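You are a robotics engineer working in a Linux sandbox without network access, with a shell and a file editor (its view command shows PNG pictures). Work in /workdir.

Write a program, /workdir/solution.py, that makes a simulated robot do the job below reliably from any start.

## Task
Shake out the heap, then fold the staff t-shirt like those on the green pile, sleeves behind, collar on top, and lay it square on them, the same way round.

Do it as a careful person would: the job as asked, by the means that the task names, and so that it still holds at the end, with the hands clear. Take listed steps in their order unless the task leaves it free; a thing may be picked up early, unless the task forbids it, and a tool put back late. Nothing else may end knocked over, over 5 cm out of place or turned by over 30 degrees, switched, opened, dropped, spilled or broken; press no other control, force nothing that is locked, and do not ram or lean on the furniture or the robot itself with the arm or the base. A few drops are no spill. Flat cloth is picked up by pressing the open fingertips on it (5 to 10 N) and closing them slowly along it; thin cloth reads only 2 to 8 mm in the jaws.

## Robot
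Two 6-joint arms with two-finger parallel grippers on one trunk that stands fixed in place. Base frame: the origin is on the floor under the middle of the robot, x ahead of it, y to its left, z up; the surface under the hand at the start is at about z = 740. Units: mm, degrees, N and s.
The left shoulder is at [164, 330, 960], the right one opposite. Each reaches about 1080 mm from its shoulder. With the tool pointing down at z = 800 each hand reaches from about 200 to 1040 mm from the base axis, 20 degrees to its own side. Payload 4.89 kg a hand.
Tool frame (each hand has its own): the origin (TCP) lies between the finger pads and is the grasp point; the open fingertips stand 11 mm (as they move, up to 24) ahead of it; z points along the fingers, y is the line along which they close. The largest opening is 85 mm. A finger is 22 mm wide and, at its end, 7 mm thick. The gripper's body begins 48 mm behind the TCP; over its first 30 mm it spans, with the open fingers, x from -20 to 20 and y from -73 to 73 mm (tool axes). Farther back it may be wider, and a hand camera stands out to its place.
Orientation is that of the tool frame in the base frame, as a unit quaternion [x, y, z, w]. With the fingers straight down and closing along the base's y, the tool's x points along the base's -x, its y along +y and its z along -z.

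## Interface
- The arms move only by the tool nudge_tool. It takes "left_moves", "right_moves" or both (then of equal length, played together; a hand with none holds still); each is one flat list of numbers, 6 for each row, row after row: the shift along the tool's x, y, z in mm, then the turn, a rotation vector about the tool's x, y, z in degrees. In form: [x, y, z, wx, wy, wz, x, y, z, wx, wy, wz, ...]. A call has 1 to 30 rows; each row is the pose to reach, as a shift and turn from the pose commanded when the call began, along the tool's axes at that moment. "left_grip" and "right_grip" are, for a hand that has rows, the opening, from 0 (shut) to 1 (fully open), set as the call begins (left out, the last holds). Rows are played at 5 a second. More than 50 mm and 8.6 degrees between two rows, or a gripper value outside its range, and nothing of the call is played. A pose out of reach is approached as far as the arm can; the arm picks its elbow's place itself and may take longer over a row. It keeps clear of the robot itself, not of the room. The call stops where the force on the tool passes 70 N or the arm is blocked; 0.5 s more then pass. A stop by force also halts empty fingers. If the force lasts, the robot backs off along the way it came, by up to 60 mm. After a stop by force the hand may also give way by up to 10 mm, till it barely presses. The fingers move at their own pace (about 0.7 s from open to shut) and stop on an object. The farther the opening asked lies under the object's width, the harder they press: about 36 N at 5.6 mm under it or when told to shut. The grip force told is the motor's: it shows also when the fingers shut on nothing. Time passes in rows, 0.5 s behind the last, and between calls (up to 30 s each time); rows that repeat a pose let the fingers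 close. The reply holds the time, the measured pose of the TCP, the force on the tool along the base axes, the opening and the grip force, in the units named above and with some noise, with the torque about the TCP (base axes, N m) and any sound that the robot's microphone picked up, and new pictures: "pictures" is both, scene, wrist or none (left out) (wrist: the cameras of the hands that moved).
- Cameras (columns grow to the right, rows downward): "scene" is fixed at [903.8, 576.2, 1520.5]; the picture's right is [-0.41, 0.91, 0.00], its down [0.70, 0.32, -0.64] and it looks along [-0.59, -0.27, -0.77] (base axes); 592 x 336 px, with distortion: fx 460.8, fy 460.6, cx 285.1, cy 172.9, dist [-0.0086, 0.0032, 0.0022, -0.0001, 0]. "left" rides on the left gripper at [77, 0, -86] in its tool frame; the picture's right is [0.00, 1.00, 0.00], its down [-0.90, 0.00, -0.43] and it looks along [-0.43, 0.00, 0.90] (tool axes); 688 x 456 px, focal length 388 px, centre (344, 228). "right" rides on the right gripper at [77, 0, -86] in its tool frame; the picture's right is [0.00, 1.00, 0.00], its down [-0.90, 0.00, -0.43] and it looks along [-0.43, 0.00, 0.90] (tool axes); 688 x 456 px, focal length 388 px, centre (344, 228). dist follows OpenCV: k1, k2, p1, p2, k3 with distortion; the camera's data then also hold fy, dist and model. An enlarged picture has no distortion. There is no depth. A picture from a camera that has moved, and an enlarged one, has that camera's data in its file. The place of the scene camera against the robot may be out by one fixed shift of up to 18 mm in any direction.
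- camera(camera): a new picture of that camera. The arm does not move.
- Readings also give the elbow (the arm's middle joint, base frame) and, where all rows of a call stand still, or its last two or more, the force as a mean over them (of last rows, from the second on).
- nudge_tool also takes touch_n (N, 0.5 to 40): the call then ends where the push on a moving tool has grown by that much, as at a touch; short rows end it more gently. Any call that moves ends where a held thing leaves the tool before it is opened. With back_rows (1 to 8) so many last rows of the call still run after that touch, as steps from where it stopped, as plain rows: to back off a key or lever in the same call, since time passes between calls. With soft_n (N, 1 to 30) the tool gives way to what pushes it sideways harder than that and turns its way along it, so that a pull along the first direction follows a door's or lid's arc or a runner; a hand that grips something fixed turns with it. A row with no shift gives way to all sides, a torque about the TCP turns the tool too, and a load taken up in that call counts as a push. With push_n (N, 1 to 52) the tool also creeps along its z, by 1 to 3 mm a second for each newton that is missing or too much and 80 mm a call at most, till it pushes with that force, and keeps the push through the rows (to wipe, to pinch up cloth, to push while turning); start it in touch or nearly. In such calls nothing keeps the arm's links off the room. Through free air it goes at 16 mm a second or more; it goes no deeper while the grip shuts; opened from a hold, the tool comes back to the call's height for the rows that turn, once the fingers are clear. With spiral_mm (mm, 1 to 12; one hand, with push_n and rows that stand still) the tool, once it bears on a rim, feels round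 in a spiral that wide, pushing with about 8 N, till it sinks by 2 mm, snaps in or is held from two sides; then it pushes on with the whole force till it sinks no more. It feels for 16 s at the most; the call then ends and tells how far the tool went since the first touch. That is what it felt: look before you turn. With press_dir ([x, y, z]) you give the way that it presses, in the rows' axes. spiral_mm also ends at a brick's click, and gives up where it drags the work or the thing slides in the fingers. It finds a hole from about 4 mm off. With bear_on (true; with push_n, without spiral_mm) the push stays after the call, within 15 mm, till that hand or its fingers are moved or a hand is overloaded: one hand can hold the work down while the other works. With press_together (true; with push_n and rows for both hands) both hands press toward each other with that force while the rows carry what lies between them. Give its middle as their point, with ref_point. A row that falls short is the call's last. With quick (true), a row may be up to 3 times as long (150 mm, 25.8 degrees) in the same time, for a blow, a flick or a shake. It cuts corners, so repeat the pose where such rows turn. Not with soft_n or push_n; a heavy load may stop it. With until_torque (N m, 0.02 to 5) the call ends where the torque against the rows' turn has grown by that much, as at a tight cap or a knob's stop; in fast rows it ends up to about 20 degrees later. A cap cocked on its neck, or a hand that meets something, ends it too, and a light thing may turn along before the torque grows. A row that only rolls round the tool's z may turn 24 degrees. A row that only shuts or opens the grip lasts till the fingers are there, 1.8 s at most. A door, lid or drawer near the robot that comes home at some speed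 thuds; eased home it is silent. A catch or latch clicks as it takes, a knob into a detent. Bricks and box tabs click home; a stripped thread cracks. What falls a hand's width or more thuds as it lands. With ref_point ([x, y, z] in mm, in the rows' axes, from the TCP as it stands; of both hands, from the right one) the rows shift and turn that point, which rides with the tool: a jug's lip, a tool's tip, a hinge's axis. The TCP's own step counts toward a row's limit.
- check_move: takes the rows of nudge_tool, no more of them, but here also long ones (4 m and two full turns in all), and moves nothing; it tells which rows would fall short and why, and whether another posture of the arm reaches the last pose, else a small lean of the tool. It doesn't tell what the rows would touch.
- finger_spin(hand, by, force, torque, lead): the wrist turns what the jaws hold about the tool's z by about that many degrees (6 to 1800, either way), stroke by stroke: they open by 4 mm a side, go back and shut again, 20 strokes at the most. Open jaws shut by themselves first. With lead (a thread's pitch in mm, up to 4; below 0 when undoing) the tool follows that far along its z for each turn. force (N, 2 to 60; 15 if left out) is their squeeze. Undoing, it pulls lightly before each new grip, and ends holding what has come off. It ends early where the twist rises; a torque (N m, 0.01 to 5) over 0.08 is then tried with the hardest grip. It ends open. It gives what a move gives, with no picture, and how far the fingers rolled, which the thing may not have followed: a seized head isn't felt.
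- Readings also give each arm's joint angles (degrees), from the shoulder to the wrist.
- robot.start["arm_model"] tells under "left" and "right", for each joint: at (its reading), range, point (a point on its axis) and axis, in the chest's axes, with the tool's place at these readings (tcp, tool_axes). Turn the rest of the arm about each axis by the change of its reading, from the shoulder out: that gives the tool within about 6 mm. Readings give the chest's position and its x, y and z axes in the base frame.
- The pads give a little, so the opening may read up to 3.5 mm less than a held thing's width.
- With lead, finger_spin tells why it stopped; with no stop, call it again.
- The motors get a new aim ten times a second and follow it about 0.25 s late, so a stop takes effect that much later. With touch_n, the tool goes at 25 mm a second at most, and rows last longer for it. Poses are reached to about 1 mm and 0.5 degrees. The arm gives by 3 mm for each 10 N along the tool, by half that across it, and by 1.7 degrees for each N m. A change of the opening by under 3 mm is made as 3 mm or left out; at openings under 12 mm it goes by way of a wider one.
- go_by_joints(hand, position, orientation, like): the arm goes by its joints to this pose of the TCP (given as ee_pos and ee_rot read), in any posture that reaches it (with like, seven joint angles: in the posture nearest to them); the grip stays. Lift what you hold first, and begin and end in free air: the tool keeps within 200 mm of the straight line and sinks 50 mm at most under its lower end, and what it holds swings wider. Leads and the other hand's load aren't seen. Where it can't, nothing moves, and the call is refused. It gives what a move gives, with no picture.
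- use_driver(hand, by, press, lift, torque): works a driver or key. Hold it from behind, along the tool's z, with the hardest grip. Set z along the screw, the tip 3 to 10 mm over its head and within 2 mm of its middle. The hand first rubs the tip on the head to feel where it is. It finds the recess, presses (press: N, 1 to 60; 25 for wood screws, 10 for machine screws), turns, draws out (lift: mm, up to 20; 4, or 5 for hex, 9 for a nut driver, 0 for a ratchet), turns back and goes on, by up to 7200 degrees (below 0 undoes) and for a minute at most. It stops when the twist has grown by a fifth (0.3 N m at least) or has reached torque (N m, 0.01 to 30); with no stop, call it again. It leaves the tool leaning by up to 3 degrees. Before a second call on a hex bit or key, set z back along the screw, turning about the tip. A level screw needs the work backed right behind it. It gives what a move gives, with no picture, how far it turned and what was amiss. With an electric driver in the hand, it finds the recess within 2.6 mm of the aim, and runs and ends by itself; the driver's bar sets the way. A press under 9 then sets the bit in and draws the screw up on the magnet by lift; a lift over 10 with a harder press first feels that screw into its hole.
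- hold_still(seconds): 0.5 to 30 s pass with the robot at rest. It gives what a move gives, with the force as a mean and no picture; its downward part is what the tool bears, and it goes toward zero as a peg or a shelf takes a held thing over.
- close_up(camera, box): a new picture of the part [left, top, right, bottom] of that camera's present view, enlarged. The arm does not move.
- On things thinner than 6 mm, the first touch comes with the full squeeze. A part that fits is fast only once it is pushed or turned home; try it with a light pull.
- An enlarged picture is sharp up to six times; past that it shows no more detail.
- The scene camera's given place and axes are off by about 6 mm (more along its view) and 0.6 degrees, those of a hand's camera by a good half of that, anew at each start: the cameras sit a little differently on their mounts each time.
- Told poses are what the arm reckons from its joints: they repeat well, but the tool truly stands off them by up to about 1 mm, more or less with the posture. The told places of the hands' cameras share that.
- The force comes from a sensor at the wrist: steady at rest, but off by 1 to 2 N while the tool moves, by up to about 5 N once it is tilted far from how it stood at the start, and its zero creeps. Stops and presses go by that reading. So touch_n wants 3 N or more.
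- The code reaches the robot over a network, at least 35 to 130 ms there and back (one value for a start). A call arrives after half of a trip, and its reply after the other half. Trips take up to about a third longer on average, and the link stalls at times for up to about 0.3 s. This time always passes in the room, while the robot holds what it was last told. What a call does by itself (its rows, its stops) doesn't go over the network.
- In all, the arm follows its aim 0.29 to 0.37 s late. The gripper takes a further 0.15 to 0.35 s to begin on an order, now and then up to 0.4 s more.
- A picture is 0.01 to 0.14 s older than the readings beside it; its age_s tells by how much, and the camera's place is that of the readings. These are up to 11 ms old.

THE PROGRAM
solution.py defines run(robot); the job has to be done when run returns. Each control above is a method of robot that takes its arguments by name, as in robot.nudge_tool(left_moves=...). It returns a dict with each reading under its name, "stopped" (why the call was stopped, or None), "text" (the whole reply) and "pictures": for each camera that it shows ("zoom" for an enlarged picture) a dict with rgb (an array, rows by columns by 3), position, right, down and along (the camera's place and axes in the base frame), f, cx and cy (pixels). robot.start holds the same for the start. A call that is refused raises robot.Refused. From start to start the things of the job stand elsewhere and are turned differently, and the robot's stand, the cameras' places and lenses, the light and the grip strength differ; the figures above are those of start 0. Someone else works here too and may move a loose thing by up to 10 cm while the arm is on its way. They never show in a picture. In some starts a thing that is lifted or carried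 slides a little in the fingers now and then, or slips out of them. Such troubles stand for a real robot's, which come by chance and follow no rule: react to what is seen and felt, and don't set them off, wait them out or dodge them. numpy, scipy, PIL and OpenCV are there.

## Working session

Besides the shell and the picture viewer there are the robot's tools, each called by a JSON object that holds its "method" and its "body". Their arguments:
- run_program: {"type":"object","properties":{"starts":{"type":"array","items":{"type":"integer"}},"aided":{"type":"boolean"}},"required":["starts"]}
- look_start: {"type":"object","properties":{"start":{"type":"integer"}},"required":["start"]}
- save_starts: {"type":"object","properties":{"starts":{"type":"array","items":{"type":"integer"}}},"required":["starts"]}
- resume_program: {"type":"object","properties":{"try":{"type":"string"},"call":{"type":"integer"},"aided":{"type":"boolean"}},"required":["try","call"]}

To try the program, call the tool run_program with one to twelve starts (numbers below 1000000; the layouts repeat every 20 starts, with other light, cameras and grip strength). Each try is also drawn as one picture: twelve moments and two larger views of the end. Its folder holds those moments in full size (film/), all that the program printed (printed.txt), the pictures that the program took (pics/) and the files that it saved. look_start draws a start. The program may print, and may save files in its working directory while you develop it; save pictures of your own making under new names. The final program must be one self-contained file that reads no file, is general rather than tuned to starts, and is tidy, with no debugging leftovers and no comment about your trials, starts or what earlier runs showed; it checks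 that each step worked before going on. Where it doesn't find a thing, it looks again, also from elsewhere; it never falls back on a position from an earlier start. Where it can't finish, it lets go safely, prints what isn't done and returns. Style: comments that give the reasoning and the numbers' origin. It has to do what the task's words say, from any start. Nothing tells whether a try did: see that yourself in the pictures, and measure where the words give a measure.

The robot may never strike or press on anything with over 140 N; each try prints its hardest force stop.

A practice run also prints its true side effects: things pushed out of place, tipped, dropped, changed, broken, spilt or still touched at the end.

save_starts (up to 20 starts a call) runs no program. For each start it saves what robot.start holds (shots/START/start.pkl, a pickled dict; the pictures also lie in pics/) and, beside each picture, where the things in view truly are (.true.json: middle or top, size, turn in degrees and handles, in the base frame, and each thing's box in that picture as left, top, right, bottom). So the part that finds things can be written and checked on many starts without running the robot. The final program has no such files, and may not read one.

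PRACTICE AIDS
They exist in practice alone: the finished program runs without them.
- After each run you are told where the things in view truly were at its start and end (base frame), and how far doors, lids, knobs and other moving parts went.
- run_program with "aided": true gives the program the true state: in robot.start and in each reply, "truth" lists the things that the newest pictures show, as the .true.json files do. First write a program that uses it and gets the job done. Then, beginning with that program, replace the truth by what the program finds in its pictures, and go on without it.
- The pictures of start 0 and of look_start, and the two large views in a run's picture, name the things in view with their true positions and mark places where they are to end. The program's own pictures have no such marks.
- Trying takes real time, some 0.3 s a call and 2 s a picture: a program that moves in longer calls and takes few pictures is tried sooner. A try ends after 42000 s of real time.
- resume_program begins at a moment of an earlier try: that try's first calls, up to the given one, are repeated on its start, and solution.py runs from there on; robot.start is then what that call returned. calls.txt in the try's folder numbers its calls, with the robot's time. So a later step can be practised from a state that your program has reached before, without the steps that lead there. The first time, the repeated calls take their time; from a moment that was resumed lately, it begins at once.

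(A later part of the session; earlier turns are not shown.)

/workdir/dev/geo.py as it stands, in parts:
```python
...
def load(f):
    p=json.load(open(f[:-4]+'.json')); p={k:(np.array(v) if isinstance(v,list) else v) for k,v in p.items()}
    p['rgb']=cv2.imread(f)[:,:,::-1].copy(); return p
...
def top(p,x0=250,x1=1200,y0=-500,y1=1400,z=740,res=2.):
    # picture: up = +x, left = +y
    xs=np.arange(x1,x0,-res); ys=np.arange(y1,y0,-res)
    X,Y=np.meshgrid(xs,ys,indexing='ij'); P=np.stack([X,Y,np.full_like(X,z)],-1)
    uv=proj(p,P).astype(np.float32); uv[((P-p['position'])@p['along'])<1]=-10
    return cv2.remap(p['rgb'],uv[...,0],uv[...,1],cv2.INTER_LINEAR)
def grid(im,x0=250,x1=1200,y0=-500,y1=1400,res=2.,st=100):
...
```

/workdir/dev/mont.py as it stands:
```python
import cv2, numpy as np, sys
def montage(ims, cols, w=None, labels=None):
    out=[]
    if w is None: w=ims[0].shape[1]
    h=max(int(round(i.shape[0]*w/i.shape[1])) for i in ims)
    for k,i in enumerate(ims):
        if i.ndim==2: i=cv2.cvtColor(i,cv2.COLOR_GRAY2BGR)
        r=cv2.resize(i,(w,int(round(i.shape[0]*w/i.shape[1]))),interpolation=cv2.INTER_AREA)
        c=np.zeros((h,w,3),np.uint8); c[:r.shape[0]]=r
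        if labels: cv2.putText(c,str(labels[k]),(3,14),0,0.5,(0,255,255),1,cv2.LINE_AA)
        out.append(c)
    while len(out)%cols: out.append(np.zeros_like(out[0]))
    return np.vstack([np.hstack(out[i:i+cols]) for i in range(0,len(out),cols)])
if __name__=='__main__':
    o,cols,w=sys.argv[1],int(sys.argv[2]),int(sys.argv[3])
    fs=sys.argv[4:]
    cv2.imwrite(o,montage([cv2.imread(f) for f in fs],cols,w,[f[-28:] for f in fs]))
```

{"method": "run_program", "body": {"starts": [0,1,6,7], "aided": true}}

```text
start 0: the program ran to its end; ended at 60 s after 36 calls; force stops 1, the hardest at 196 N; side effects: none; picture: runs/005_start0/film.png
truly, at the start (base frame, mm): green staff t-shirt middle [607.0, 362.0, 784.0], its own corners (two of the hem, then the upper outer ends) [[513.0, 354.0, 744.0], [618.0, 381.0, 742.0], [527.0, 237.0, 752.0], [538.0, 422.0, 741.0]], the middle of its top edge [716.0, 331.0, 745.0], 12% lying open; folded green t-shirt middle [585.0, -94.0, 769.0], turned -89.0 degrees; folded green t-shirt middle [591.0, -102.0, 749.0], turned -91.0 degrees
truly, at the end (base frame, mm): green staff t-shirt middle [725.0, 337.0, 752.0], its own corners (two of the hem, then the upper outer ends) [[803.0, 107.0, 799.0], [840.0, 543.0, 763.0], [624.0, 563.0, 752.0], [793.0, 148.0, 756.0]], the middle of its top edge [844.0, 406.0, 761.0], 36% lying open
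_z': 1783.0}
E2 3 D 511.8294540176445
[go] t=39.6 real=921 stop=stopped in row 20 (left hand): the force on the tool passed its limit at 196 N (the readings are from after the stop); the commanded pose is now the measured one l:[500.0, 650.0, 768.0] F[0.2, -0.3, 5.3] w2.3 r:[397.0, 21.0, 1122.0] F[-0.1, 1.5, -0.6] w85.3
    ["left joints allow a turn about the tool's z of: [40.0, -300.0]", "right joints allow a turn about the tool's z of: [130.0, -210.0]", 'stops so far: 2, the hardest at 196 N', 'stopped in row 20 (left hand): the force on the tool passed its limit at 196 N (the readings are from after the stop); the commanded pose is now the measured one']
  truth tail {'own_corners': [[427.0, 239.0, 756.0], [500.0, 633.0, 758.0], [630.0, 508.0, 748.0], [435.0, 265.0, 741.0]], 'neck': [434.0, 504.0, 757.0], 'lies_open': 0.26, 'top_z': 816.0}
  pinch right [435. 287. 741.] 90 0
[go] t=41.8 real=976 stop=None l:[500.0, 649.0, 768.0] F[-0.9, 0.2, 6.3] w2.3 r:[434.0, 286.0, 807.0] F[0.0, 1.1, -0.2] w45.2
[go] t=43.9 real=1038 stop=None l:[500.0, 650.0, 768.0] F[-1.2, -0.2, 6.9] w2.3 r:[436.0, 287.0, 769.0] F[0.6, -0.1, 11.8] w44.4
[close] t=47.8 real=1175 stop=None l:[500.0, 650.0, 768.0] F[-1.1, -0.5, 6.7] w2.3 r:[436.0, 287.0, 772.0] F[0.3, 1.0, 15.0] w8.7
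[go] t=49.9 real=1242 stop=None l:[310.0, 580.0, 1266.0] F[0.4, -17.5, -0.9] w2.3 r:[309.0, 124.0, 1270.0] F[-0.5, 18.2, -1.6] w8.4
  truth diag {'own_corners': [[282.0, 81.0, 1260.0], [310.0, 563.0, 1256.0], [371.0, 561.0, 1059.0], [303.0, 102.0, 1230.0]], 'neck': [289.0, 384.0, 1278.0], 'lies_open': 0.14, 'top_z': 1308.0}
[go] t=53.8 real=1374 stop=None l:[800.0, 580.0, 781.0] F[-0.5, -15.5, 0.2] w2.3 r:[799.0, 126.0, 787.0] F[-0.6, 16.4, 0.1] w8.4
[go] t=55.7 real=1413 stop=None l:[810.0, 587.0, 883.0] F[0.5, 0.1, -0.6] w51.3 r:[810.0, 120.0, 885.0] F[-0.3, 0.7, 0.2] w51.3
[go] t=57.3 real=1419 stop=None l:[469.0, 701.0, 1379.0] F[-1.0, 0.1, 0.0] w85.3 r:[419.0, 154.0, 1280.0] F[0.8, 0.0, -0.7] w85.3
  truth laid {'own_corners': [[803.0, 107.0, 799.0], [840.0, 543.0, 763.0], [624.0, 563.0, 752.0], [793.0, 148.0, 756.0]], 'neck': [844.0, 406.0, 761.0], 'lies_open': 0.36, 'top_z': 799.0}
[go] t=59.6 real=1425 stop=None l:[470.0, 504.0, 1377.0] F[-0.1, -0.3, 0.1] w85.3 r:[449.0, -151.0, 1201.0] F[0.1, -0.1, 0.2] w85.3
  truth laid {'own_corners': [[803.0, 107.0, 799.0], [840.0, 543.0, 763.0], [624.0, 563.0, 752.0], [793.0, 148.0, 756.0]], 'neck': [844.0, 406.0, 761.0], 'lies_open': 0.36, 'top_z': 799.0}

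start 1: the program ran to its end; ended at 62 s after 36 calls; force stops 0; side effects: pressed on lift with the arm or base; picture: runs/005_start1/film.png
truly, at the start (base frame, mm): green staff t-shirt middle [674.0, 317.0, 784.0], its own corners (two of the hem, then the upper outer ends) [[767.0, 325.0, 744.0], [663.0, 299.0, 742.0], [754.0, 443.0, 752.0], [742.0, 258.0, 741.0]], the middle of its top edge [564.0, 349.0, 745.0], 12% lying open; folded green t-shirt middle [634.0, -147.0, 769.0], turned -89.0 degrees; folded green t-shirt middle [640.0, -155.0, 749.0], turned -92.0 degrees
truly, at the end (base frame, mm): green staff t-shirt middle [787.0, 458.0, 754.0], its own corners (two of the hem, then the upper outer ends) [[867.0, 40.0, 749.0], [573.0, 315.0, 752.0], [830.0, 738.0, 780.0], [630.0, 530.0, 741.0]], the middle of its top edge [879.0, 713.0, 749.0], 38% lying open
ight joints allow a turn about the tool's z of: [170.0, -170.0]", 'the right forearm leant on something, up to 215 N', 'hardest press of base, trunk or arm so far: 202 N', 'stops so far: 1', 'stopped in row 7 (right hand): the arm was blocked (forearm on something outside); the commanded pose is now the measured one']
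  truth hang1 {'own_corners': [[586.0, 268.0, 1077.0], [582.0, 270.0, 1251.0], [560.0, 232.0, 1779.0], [584.0, 221.0, 1411.0]], 'neck': [586.0, 249.0, 1783.0], 'lies_open': 0.07, 'top_z': 1787.0}
E2 0 D 701.6794781094856
[go] t=40.0 real=982 stop=None l:[544.0, 763.0, 823.0] F[0.0, -0.5, -0.5] w3.7 r:[451.0, 73.0, 1099.0] F[-1.0, -0.5, 0.6] w85.3
  truth tail {'own_corners': [[549.0, 166.0, 746.0], [508.0, 287.0, 777.0], [546.0, 744.0, 808.0], [563.0, 411.0, 763.0]], 'neck': [563.0, 766.0, 793.0], 'lies_open': 0.32, 'top_z': 822.0}
  pinch right [549. 188. 746.] 90 0
[go] t=42.1 real=1045 stop=None l:[546.0, 764.0, 823.0] F[-0.4, -0.2, -0.4] w3.7 r:[550.0, 188.0, 807.0] F[-0.1, 0.2, 0.3] w45.2
[go] t=43.6 real=1083 stop=None l:[546.0, 764.0, 823.0] F[-0.3, -0.4, -0.6] w3.7 r:[550.0, 188.0, 765.0] F[-1.7, -1.3, 5.5] w45.6
[close] t=50.2 real=1286 stop=None l:[546.0, 764.0, 823.0] F[0.1, -0.6, -0.4] w3.7 r:[551.0, 189.0, 767.0] F[-0.6, 0.0, 8.8] w7.5
[go] t=52.3 real=1361 stop=None l:[357.0, 725.0, 1271.0] F[0.3, -1.8, -0.9] w3.7 r:[359.0, 68.0, 1270.0] F[-0.8, 2.5, -0.9] w4.4
  truth diag {'own_corners': [[347.0, 41.0, 1246.0], [349.0, 315.0, 962.0], [358.0, 706.0, 1257.0], [414.0, 520.0, 1019.0]], 'neck': [375.0, 726.0, 1244.0], 'lies_open': 0.17, 'top_z': 1269.0}
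[go] t=56.2 real=1472 stop=None l:[845.0, 723.0, 784.0] F[-0.8, -1.2, 1.1] w3.7 r:[850.0, 68.0, 786.0] F[-4.3, 1.9, 2.4] w4.4
[go] t=58.2 real=1515 stop=None l:[855.0, 724.0, 884.0] F[-0.6, -0.1, -0.9] w51.7 r:[860.0, 68.0, 885.0] F[-1.8, 0.5, -0.1] w51.3
[go] t=59.9 real=1530 stop=None l:[517.0, 652.0, 1381.0] F[0.1, -0.3, -0.2] w85.3 r:[468.0, 103.0, 1280.0] F[-1.5, -0.4, 0.5] w85.3
  truth laid {'own_corners': [[867.0, 40.0, 749.0], [573.0, 315.0, 752.0], [830.0, 738.0, 780.0], [630.0, 530.0, 741.0]], 'neck': [879.0, 713.0, 749.0], 'lies_open': 0.38, 'top_z': 814.0}
[go] t=61.6 real=1536 stop=None l:[516.0, 453.0, 1381.0] F[0.6, 0.2, 0.2] w85.3 r:[450.0, -150.0, 1200.0] F[-0.8, 0.2, -0.2] w85.3
  truth laid {'own_corners': [[867.0, 40.0, 749.0], [573.0, 315.0, 752.0], [830.0, 738.0, 780.0], [630.0, 530.0, 741.0]], 'neck': [879.0, 713.0, 749.0], 'lies_open': 0.38, 'top_z': 814.0}

start 6: the program ran to its end; ended at 60 s after 35 calls; force stops 1, the hardest at 145 N; side effects: none; picture: runs/005_start6/film.png
truly, at the start (base frame, mm): green staff t-shirt middle [707.0, 362.0, 784.0], its own corners (two of the hem, then the upper outer ends) [[613.0, 354.0, 744.0], [718.0, 381.0, 742.0], [627.0, 237.0, 752.0], [638.0, 422.0, 741.0]], the middle of its top edge [816.0, 331.0, 745.0], 12% lying open; folded green t-shirt middle [685.0, -125.0, 769.0], turned -90.0 degrees
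truly, at the end (base frame, mm): green staff t-shirt middle [642.0, 564.0, 749.0], its own corners (two of the hem, then the upper outer ends) [[483.0, 457.0, 760.0], [915.0, 570.0, 774.0], [771.0, 508.0, 755.0], [433.0, 569.0, 688.0]], the middle of its top edge [748.0, 487.0, 765.0], 25% lying open
471.0, 793.0], 'lies_open': 0.2, 'top_z': 818.0}
  pinch right [548. 268. 748.] 90 0
[go] t=37.6 real=990 stop=None l:[597.0, 628.0, 772.0] F[0.5, -0.3, 3.4] w2.9 r:[548.0, 268.0, 807.0] F[-0.3, 0.1, 0.2] w45.2
[go] t=39.1 real=1045 stop=None l:[597.0, 628.0, 773.0] F[0.6, 0.3, 2.8] w2.9 r:[550.0, 268.0, 771.0] F[0.9, -1.9, 18.2] w47.3
[close] t=45.6 real=1351 stop=None l:[597.0, 628.0, 773.0] F[0.4, 0.2, 3.3] w2.9 r:[550.0, 268.0, 774.0] F[1.3, -2.1, 20.2] w8.1
[go] t=47.8 real=1414 stop=stopped in row 7 (right hand): the held thing left the tool; the commanded pose is now the measured one l:[410.0, 566.0, 1272.0] F[0.5, 0.5, -0.9] w2.9 r:[410.0, 90.0, 1270.0] F[-0.4, -0.3, 0.1] w0.0
    ["left joints allow a turn about the tool's z of: [40.0, -300.0]", "right joints allow a turn about the tool's z of: [220.0, -120.0]", 'hardest press of base, trunk or arm so far: 38 N', 'stops so far: 2, the hardest at 145 N', 'stopped in row 7 (right hand): the held thing left the tool; the commanded pose is now the measured one']
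  truth diag {'own_corners': [[367.0, 567.0, 794.0], [410.0, 553.0, 1267.0], [421.0, 517.0, 1102.0], [436.0, 671.0, 741.0]], 'neck': [388.0, 527.0, 1081.0], 'lies_open': 0.1, 'top_z': 1271.0}
[go] t=52.6 real=1521 stop=None l:[900.0, 566.0, 784.0] F[-1.0, -0.1, 0.6] w2.9 r:[899.0, 91.0, 786.0] F[0.7, -0.4, 0.5] w0.0
[go] t=55.4 real=1563 stop=None l:[910.0, 566.0, 884.0] F[0.2, 0.0, -0.3] w51.6 r:[910.0, 89.0, 884.0] F[0.8, 0.0, 1.3] w51.6
[go] t=57.7 real=1568 stop=None l:[589.0, 669.0, 1350.0] F[0.3, 0.7, 0.0] w85.3 r:[520.0, 125.0, 1280.0] F[0.0, -0.3, 0.3] w85.3
    ['left hand out of reach, approached as far as the arm can: row 5 (row 5: joint 3 at its end (1 is at the shoulder); short by 36.0 mm and 5.0 degrees)', "left joints allow a turn about the tool's z of: [130.0, -210.0]", "right joints allow a turn about the tool's z of: [140.0, -210.0]", 'hardest press of base, trunk or arm so far: 38 N', 'stops so far: 2, the hardest at 145 N']
  truth laid {'own_corners': [[483.0, 457.0, 760.0], [915.0, 570.0, 774.0], [771.0, 508.0, 755.0], [433.0, 569.0, 688.0]], 'neck': [748.0, 487.0, 765.0], 'lies_open': 0.25, 'top_z': 781.0}
[go] t=59.5 real=1574 stop=None l:[570.0, 473.0, 1382.0] F[0.2, 0.3, 0.0] w85.3 r:[450.0, -150.0, 1200.0] F[-0.5, -0.1, 0.3] w85.3
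  truth laid {'own_corners': [[483.0, 457.0, 760.0], [915.0, 570.0, 774.0], [771.0, 508.0, 755.0], [433.0, 569.0, 688.0]], 'neck': [748.0, 487.0, 765.0], 'lies_open': 0.25, 'top_z': 781.0}

start 7: the program ran to its end; ended at 58 s after 35 calls; force stops 0; side effects: staff tee on the floor; picture: runs/005_start7/film.png
truly, at the start (base frame, mm): green staff t-shirt middle [524.0, 217.0, 784.0], its own corners (two of the hem, then the upper outer ends) [[617.0, 225.0, 744.0], [513.0, 199.0, 742.0], [604.0, 343.0, 752.0], [592.0, 158.0, 741.0]], the middle of its top edge [414.0, 249.0, 745.0], 12% lying open; folded green t-shirt middle [491.0, -224.0, 769.0], turned -88.0 degrees; folded green t-shirt middle [497.0, -230.0, 749.0], turned -91.0 degrees
truly, at the end (base frame, mm): green staff t-shirt middle [243.0, 373.0, 31.0], its own corners (two of the hem, then the upper outer ends) [[298.0, 306.0, 25.0], [135.0, 408.0, 43.0], [243.0, 471.0, 26.0], [279.0, 274.0, 1.0]], the middle of its top edge [324.0, 528.0, 11.0], 16% lying open; folded green t-shirt middle [491.0, -224.0, 769.0], turned -88.0 degrees
 r:[331.0, -230.0, 1250.0] F[0.1, 1.0, 5.5] w85.1
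  truth hang1 {'own_corners': [[366.0, 163.0, 1004.0], [436.0, 121.0, 1238.0], [418.0, 149.0, 1783.0], [478.0, 156.0, 1099.0]], 'neck': [362.0, 131.0, 1440.0], 'lies_open': 0.07, 'top_z': 1785.0}
E2 0 D 777.2828635702707
[go] t=37.9 real=853 stop=None l:[406.0, 685.0, 897.0] F[0.3, -0.9, -0.3] w4.8 r:[316.0, -14.0, 1100.0] F[-0.4, 0.0, 0.5] w85.1
  truth tail {'own_corners': [[347.0, 39.0, 742.0], [456.0, 219.0, 779.0], [406.0, 661.0, 877.0], [477.0, 122.0, 743.0]], 'neck': [394.0, 380.0, 779.0], 'lies_open': 0.27, 'top_z': 892.0}
  pinch right [347.  61. 742.] 90 0
[go] t=40.8 real=934 stop=None l:[406.0, 685.0, 897.0] F[0.4, -0.9, 0.0] w4.8 r:[347.0, 61.0, 807.0] F[-0.6, -0.4, 0.5] w45.1
[go] t=42.3 real=967 stop=None l:[406.0, 685.0, 897.0] F[0.3, -0.8, 0.0] w4.8 r:[348.0, 62.0, 764.0] F[-0.2, -1.0, 6.5] w46.1
[close] t=48.8 real=1149 stop=None l:[406.0, 685.0, 897.0] F[0.3, -0.7, -0.1] w4.8 r:[349.0, 62.0, 767.0] F[-0.2, 0.1, 8.4] w6.1
[go] t=50.8 real=1206 stop=None l:[217.0, 723.0, 1270.0] F[0.2, -2.8, -0.5] w4.8 r:[216.0, -8.0, 1270.0] F[-0.2, 3.2, -0.5] w5.1
  truth diag {'own_corners': [[217.0, -34.0, 1250.0], [297.0, 284.0, 971.0], [218.0, 700.0, 1250.0], [294.0, 219.0, 809.0]], 'neck': [239.0, 570.0, 931.0], 'lies_open': 0.13, 'top_z': 1271.0}
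[go] t=52.3 real=1253 stop=None l:[215.0, 723.0, 1150.0] F[0.0, -2.6, -0.2] w4.8 r:[212.0, -9.0, 1090.0] F[-0.6, 1.9, 0.4] w5.1
    ['left hand out of reach, approached as far as the arm can: row 3 (row 3: joint 6 at its end (1 is at the shoulder); short by 60.0 mm and 1.0 degrees)', "left joints allow a turn about the tool's z of: [0.0, -350.0]", "right joints allow a turn about the tool's z of: [210.0, -130.0]"]
[go] t=54.1 real=1308 stop=None l:[226.0, 723.0, 1250.0] F[0.0, -0.3, 0.1] w51.5 r:[222.0, -8.0, 1190.0] F[-0.2, -0.1, -0.1] w51.2
[go] t=55.8 real=1350 stop=None l:[377.0, 576.0, 1379.0] F[0.2, 0.4, -0.2] w85.1 r:[326.0, 27.0, 1280.0] F[-1.3, -0.2, 0.3] w85.1
  truth laid {'own_corners': [[298.0, 306.0, 25.0], [135.0, 408.0, 43.0], [243.0, 471.0, 26.0], [279.0, 274.0, 1.0]], 'neck': [324.0, 528.0, 11.0], 'lies_open': 0.16, 'top_z': 97.0}
[go] t=57.9 real=1358 stop=None l:[377.0, 376.0, 1379.0] F[0.0, 0.2, -0.1] w85.1 r:[450.0, -148.0, 1200.0] F[-0.7, -0.5, 0.1] w85.1
  truth laid {'own_corners': [[298.0, 306.0, 25.0], [135.0, 408.0, 43.0], [243.0, 471.0, 26.0], [279.0, 274.0, 1.0]], 'neck': [324.0, 528.0, 11.0], 'lies_open': 0.16, 'top_z': 97.0}
```

```bash
cd /workdir; grep -E "^\[|E1|E2|pinch" runs/005_start1/printed.txt | cut -c1-190 | head -24; ls runs/005_start1/pics/*.png | xargs -n1 basename | tr '\n' ' '; python3 dev/mont.py /tmp/a.jpg 4 480 $(ls runs/005_start1/pics/*.png | tail -n +4)
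```

```text
[go] t=1.3 real=4 stop=None l:[674.0, 316.0, 960.0] F[0.4, -0.5, 0.1] w42.5 r:[449.0, -150.0, 1200.0] F[-1.7, -0.6, -0.5] w85.3
[go] t=2.5 real=22 stop=None l:[674.0, 317.0, 861.0] F[0.2, 0.6, 0.3] w42.5 r:[450.0, -150.0, 1200.0] F[-0.9, 0.2, -1.3] w85.3
[close] t=9.0 real=210 stop=None l:[674.0, 317.0, 862.0] F[0.0, 0.0, -0.4] w4.4 r:[450.0, -150.0, 1200.0] F[-0.9, 0.4, -1.3] w85.3
[go] t=13.6 real=345 stop=None l:[639.0, 723.0, 801.0] F[0.0, -1.1, -0.3] w4.4 r:[450.0, -150.0, 1200.0] F[-1.1, -0.4, -0.7] w85.3
[go] t=15.3 real=380 stop=None l:[639.0, 743.0, 900.0] F[0.4, 0.4, -0.8] w51.3 r:[450.0, -150.0, 1200.0] F[-1.2, 0.0, -0.2] w85.3
[go] t=16.8 real=385 stop=None l:[539.0, 454.0, 1299.0] F[0.2, 0.1, 0.0] w85.3 r:[450.0, -150.0, 1200.0] F[-1.1, -0.5, -0.3] w85.3
E1 2
  pinch left [571. 372. 741.] -90 0
[go] t=18.9 real=392 stop=None l:[571.0, 372.0, 808.0] F[0.1, 0.2, 0.2] w45.2 r:[450.0, -150.0, 1200.0] F[-0.7, -0.4, 0.2] w85.3
[go] t=20.4 real=419 stop=None l:[573.0, 372.0, 766.0] F[0.9, 0.7, 10.3] w45.9 r:[450.0, -150.0, 1200.0] F[-1.2, 0.7, 0.4] w85.3
[close] t=25.1 real=552 stop=None l:[572.0, 372.0, 769.0] F[1.7, 0.2, 12.5] w4.4 r:[450.0, -150.0, 1200.0] F[-1.3, 0.1, 0.7] w85.3
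[go] t=28.1 real=635 stop=None l:[548.0, 253.0, 1780.0] F[0.3, 0.5, -6.9] w4.1 r:[420.0, -199.0, 1200.0] F[-0.9, 0.7, 0.4] w85.3
[shake] t=31.6 real=731 stop=None l:[548.0, 253.0, 1780.0] F[0.7, -0.1, -7.2] w4.4 r:[420.0, -199.0, 1200.0] F[-0.8, 1.0, -0.2] w85.3
[go] t=33.3 real=801 stop=stopped in row 7 (right hand): the arm was blocked (forearm on something outside); the commanded pose is now the measured one l:[549.0, 264.0, 1778.0] F[3.6, 1.2, -
E2 0 D 701.6794781094856
[go] t=40.0 real=982 stop=None l:[544.0, 763.0, 823.0] F[0.0, -0.5, -0.5] w3.7 r:[451.0, 73.0, 1099.0] F[-1.0, -0.5, 0.6] w85.3
  pinch right [549. 188. 746.] 90 0
[go] t=42.1 real=1045 stop=None l:[546.0, 764.0, 823.0] F[-0.4, -0.2, -0.4] w3.7 r:[550.0, 188.0, 807.0] F[-0.1, 0.2, 0.3] w45.2
[go] t=43.6 real=1083 stop=None l:[546.0, 764.0, 823.0] F[-0.3, -0.4, -0.6] w3.7 r:[550.0, 188.0, 765.0] F[-1.7, -1.3, 5.5] w45.6
[close] t=50.2 real=1286 stop=None l:[546.0, 764.0, 823.0] F[0.1, -0.6, -0.4] w3.7 r:[551.0, 189.0, 767.0] F[-0.6, 0.0, 8.8] w7.5
[go] t=52.3 real=1361 stop=None l:[357.0, 725.0, 1271.0] F[0.3, -1.8, -0.9] w3.7 r:[359.0, 68.0, 1270.0] F[-0.8, 2.5, -0.9] w4.4
[go] t=56.2 real=1472 stop=None l:[845.0, 723.0, 784.0] F[-0.8, -1.2, 1.1] w3.7 r:[850.0, 68.0, 786.0] F[-4.3, 1.9, 2.4] w4.4
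[go] t=58.2 real=1515 stop=None l:[855.0, 724.0, 884.0] F[-0.6, -0.1, -0.9] w51.7 r:[860.0, 68.0, 885.0] F[-1.8, 0.5, -0.1] w51.3
[go] t=59.9 real=1530 stop=None l:[517.0, 652.0, 1381.0] F[0.1, -0.3, -0.2] w85.3 r:[468.0, 103.0, 1280.0] F[-1.5, -0.4, 0.5] w85.3
000_left.png 000_right.png 000_scene.png 009_left.png 010_scene.png 019_right.png 020_left.png 021_scene.png 023_right.png 024_left.png 025_scene.png 031_right.png 032_left.png 033_scene.png 038_right.png 039_left.png 040_scene.png 042_left.png 
```

View /tmp/a.jpg

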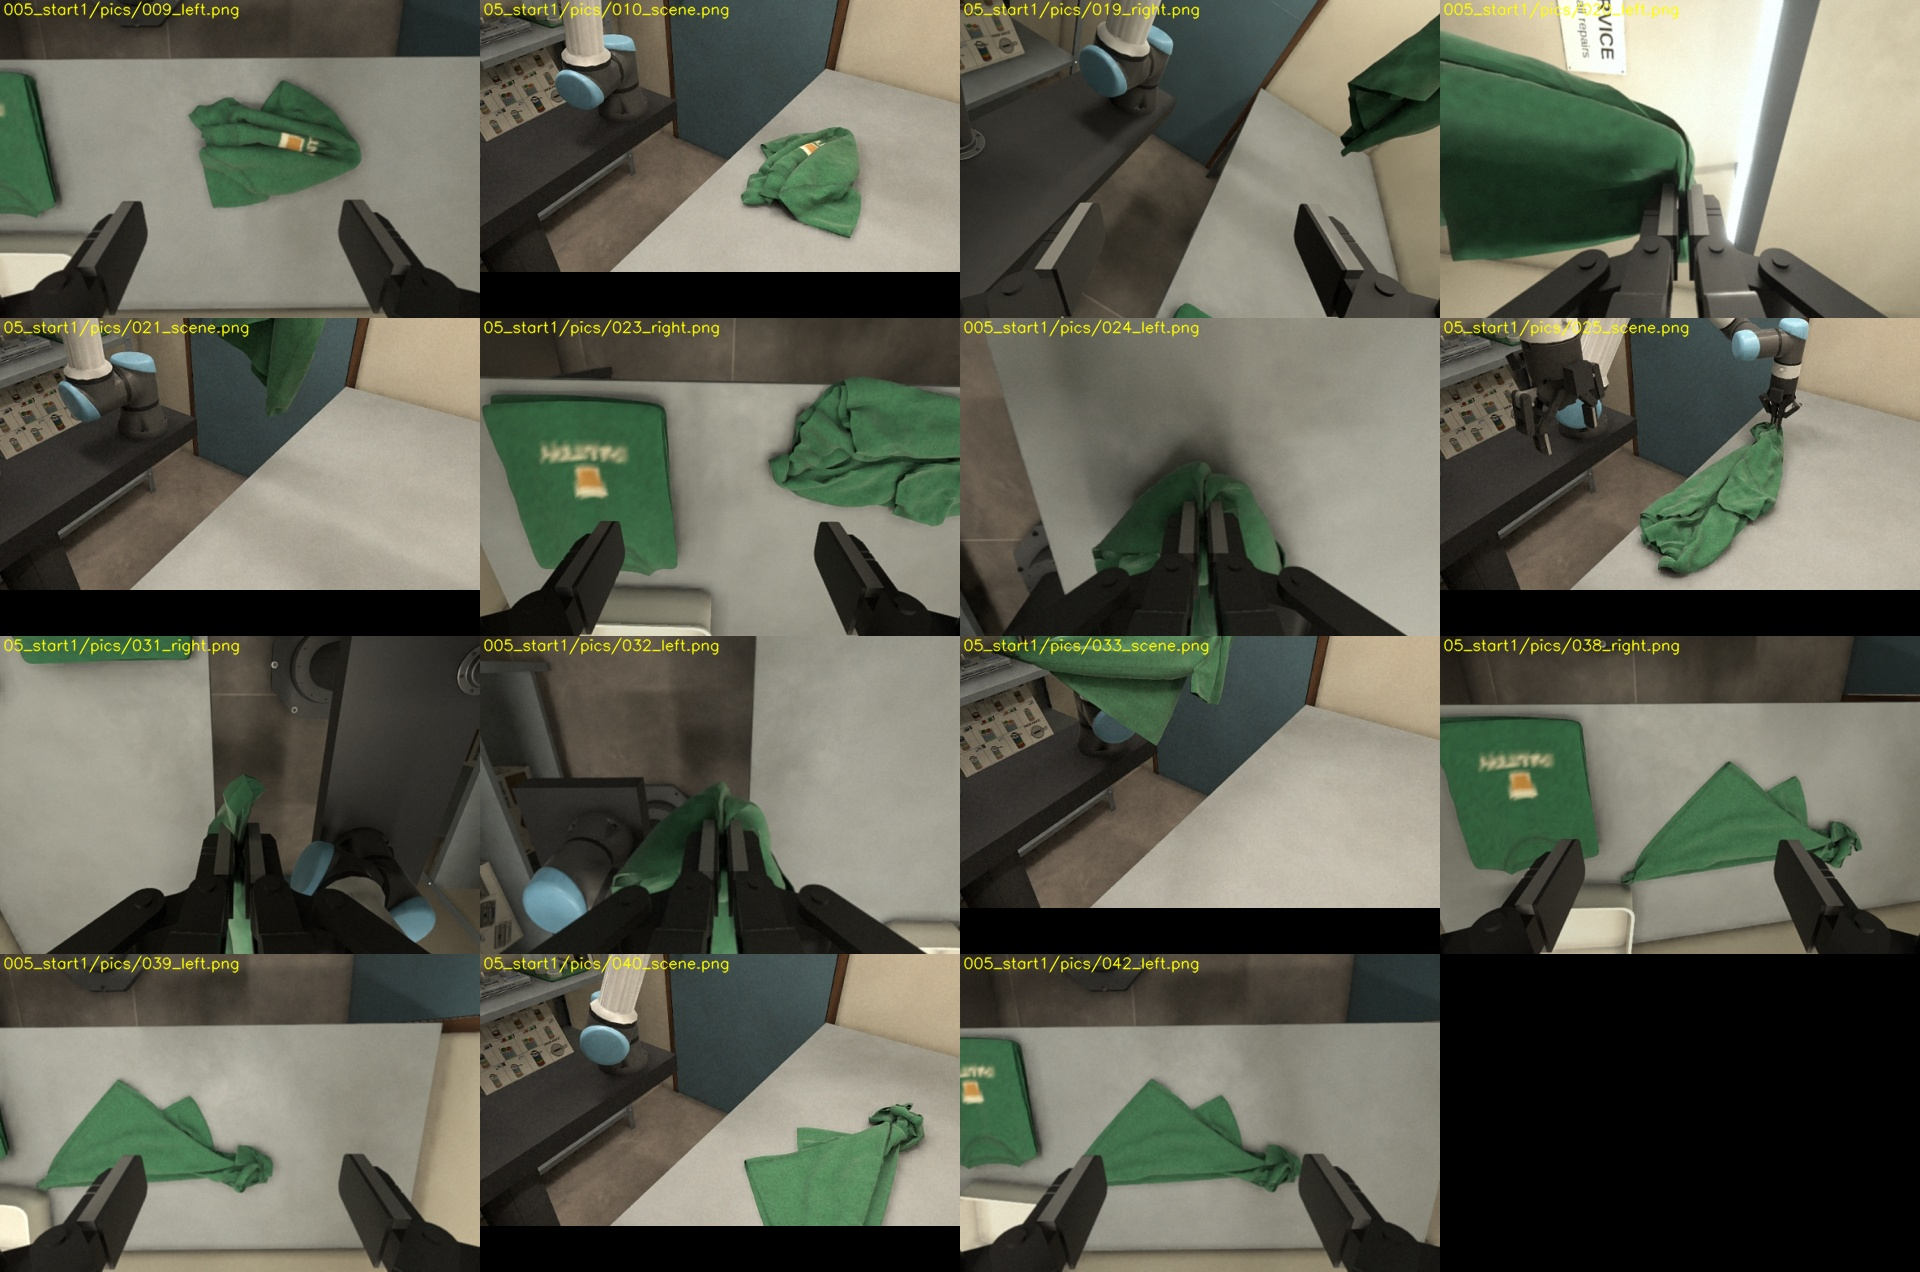

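```bash
cd /workdir; grep -hE "E1|E2" runs/005_start*/printed.txt; cd dev; python3 - <<'E'
from geo import *
from mont import montage
import glob,pickle
ims=[];lab=[]
for s in (0,1,6,7):
    L=pickle.load(open(f'../runs/005_start{s}/log.pkl','rb'))
    for tag,c,p,t in [L[0],L[-1]] if s!=7 else [L[0],L[5]]:
        kw=dict(x0=250,x1=1050,y0=0,y1=900,res=1.4)
        im=grid(top(p,z=745,**kw),**kw)
        for o in t:
            if 'staff' in o['name']:
                for k,q in enumerate(o['own_corners']+[o['neck']]):
                    cv2.putText(im,'HHSSN'[k]+str(k),(int((900-q[1])/1.4),int((1050-q[0])/1.4)),0,.45,(255,0,255),1)
        ims.append(im[:,:,::-1]); lab.append(f'{s} {tag}')
cv2.imwrite('/tmp/b.jpg',montage(ims[:6],3,None,lab))
E
```

```text
E1 1
E2 3 D 511.8294540176445
E1 2
E2 0 D 701.6794781094856
E1 1
E2 3 D 522.1395790399345
E1 2
E2 0 D 777.2828635702707
```

View /tmp/b.jpg

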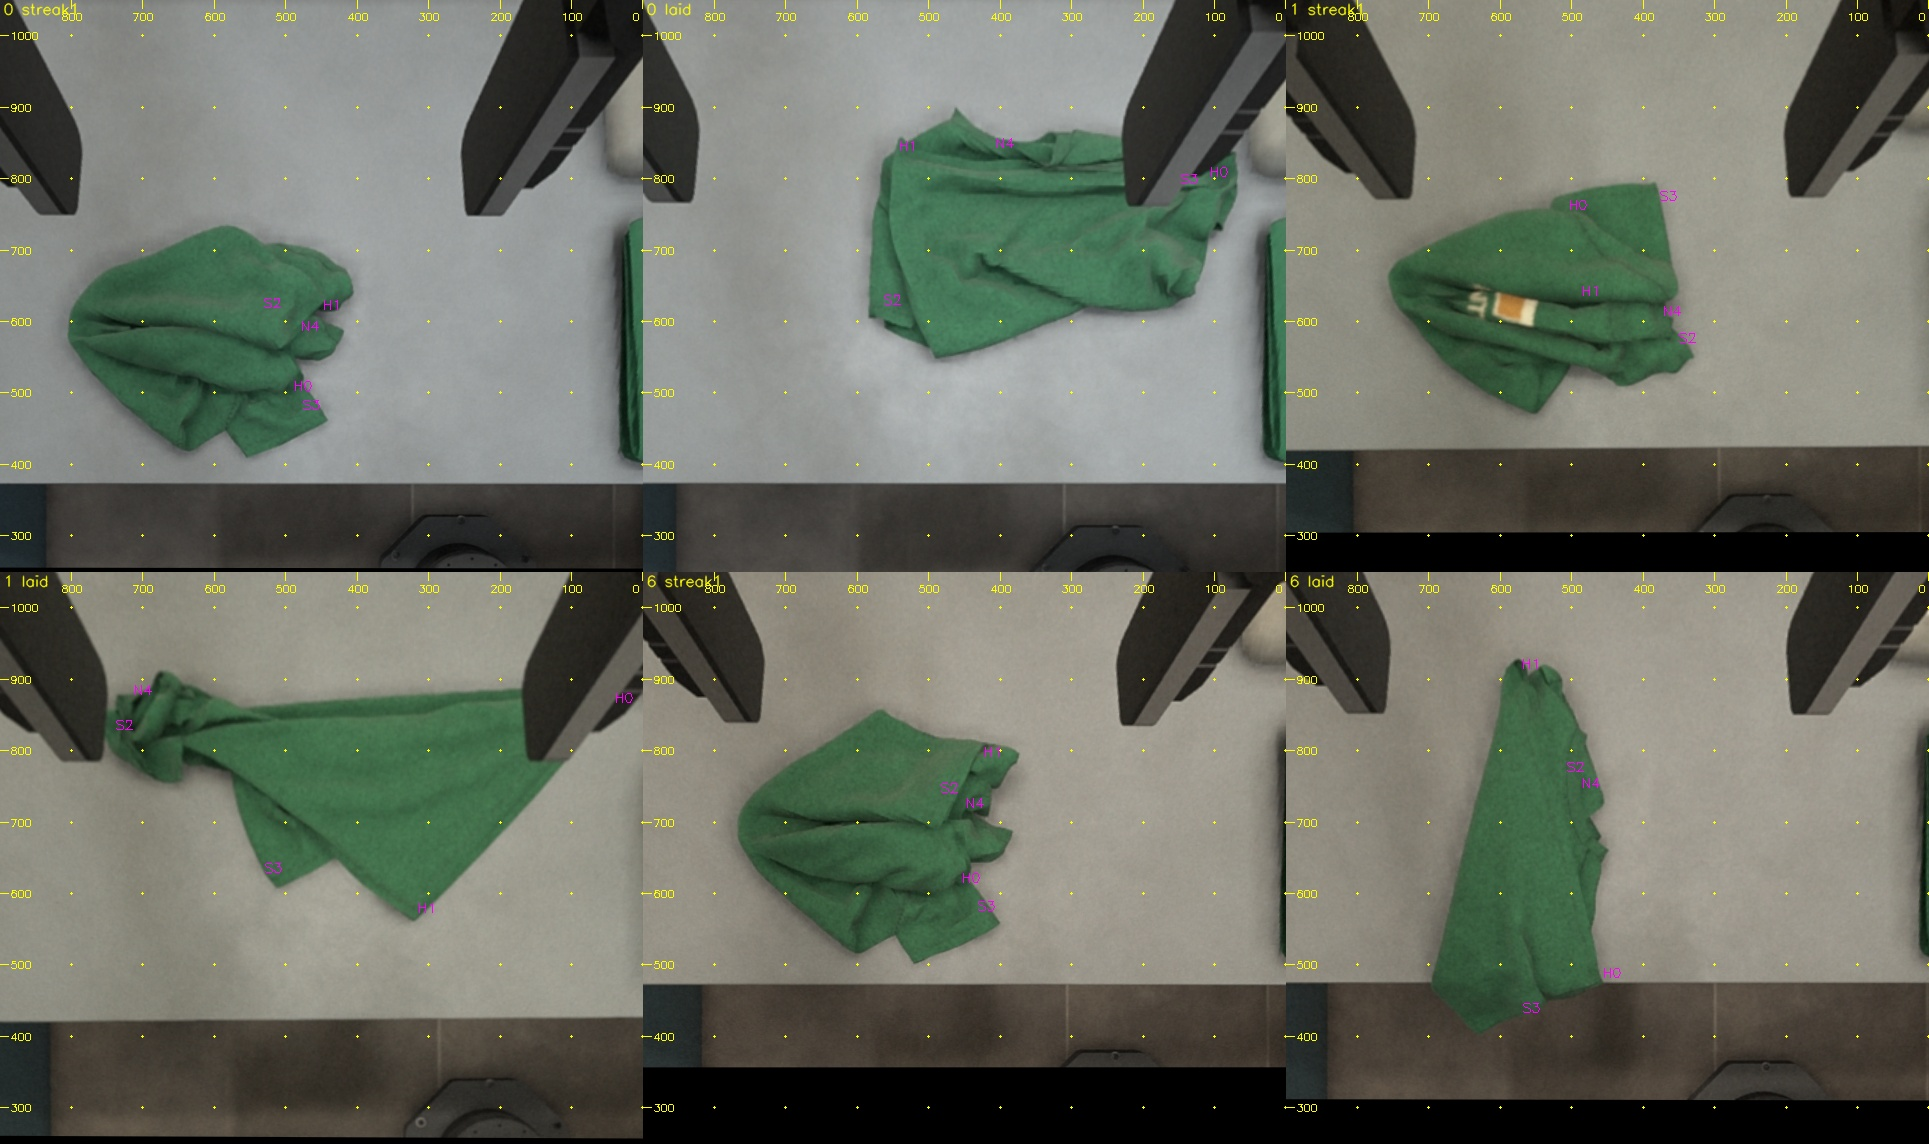

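```bash
cd /workdir/dev; python3 - <<'E'
from geo import *
from mont import montage
import glob
ims=[]
for f in ['../runs/003_start0/pics/002_left.png','../runs/004_start7/pics/001_right.png','../runs/005_start1/pics/042_left.png','../shots/12/pics/000_right.png']:
    p=load(f); a=p['rgb'].astype(float)
    g=(a[...,1]-np.maximum(a[...,0],a[...,2]))/(a.sum(2)+15)
    ims+= [p['rgb'][:,:,::-1], np.clip(128+g*800,0,255).astype(np.uint8)]
    print(f,a.mean((0,1)),np.percentile(g,[50,90,97,99]))
cv2.imwrite('/tmp/b.jpg',montage(ims,4,480))
# finger mask: dark in all start pictures
acc=None
for i in range(20):
    if i==12: continue
    for c in ('left','right'):
        a=cv2.imread(f'../shots/{i}/pics/000_{c}.png').astype(float).max(2)
        m=(a<75).astype(float); acc=m if acc is None else acc+m
m=(acc>24).astype(np.uint8); m[:250]=0
for c in cv2.findContours(m,cv2.RETR_EXTERNAL,cv2.CHAIN_APPROX_NONE)[0]:
    if cv2.contourArea(c)>500: print(cv2.approxPolyDP(c,3,True)[:,0].tolist())
for i in range(20):
    print(i,[int(cv2.imread(f'../shots/{i}/pics/000_{c}.png').mean()) for c in ('left','right','scene')],end='; ')
E
```

```text
../runs/003_start0/pics/002_left.png [117.44540175 120.92490629 116.6443416 ] [0.         0.00770713 0.09415584 0.10752688]
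../runs/004_start7/pics/001_right.png [120.2941274  118.36653726 100.02174495] [-0.01879699  0.13333333  0.15789474  0.16460905]
../runs/005_start1/pics/042_left.png [102.30136615 105.90595038  91.97097804] [-0.0045045   0.12962963  0.14126394  0.14732143]
../shots/12/pics/000_right.png [6.96058369 7.36577545 6.17078807] [0.         0.10526316 0.15       0.17241379]
[[490, 297], [482, 324], [482, 346], [519, 434], [527, 445], [533, 443], [532, 450], [535, 446], [539, 455], [687, 455], [687, 420], [673, 425], [644, 420], [609, 399], [577, 369], [543, 322], [516, 302]]
[[204, 294], [199, 290], [179, 293], [148, 316], [109, 370], [63, 407], [31, 421], [0, 425], [0, 455], [146, 455], [157, 449], [157, 442], [172, 426], [202, 360], [208, 339]]
0 [122, 90, 88]; 1 [120, 90, 105]; 2 [110, 111, 92]; 3 [73, 85, 77]; 4 [139, 106, 123]; 5 [108, 111, 96]; 6 [109, 73, 98]; 7 [138, 116, 113]; 8 [133, 90, 135]; 9 [123, 114, 107]; 10 [116, 120, 99]; 11 [130, 85, 97]; 12 [94, 6, 79]; 13 [109, 107, 94]; 14 [119, 108, 98]; 15 [91, 115, 88]; 16 [100, 97, 81]; 17 [108, 129, 76]; 18 [105, 112, 75]; 19 [88, 107, 107]; 
```

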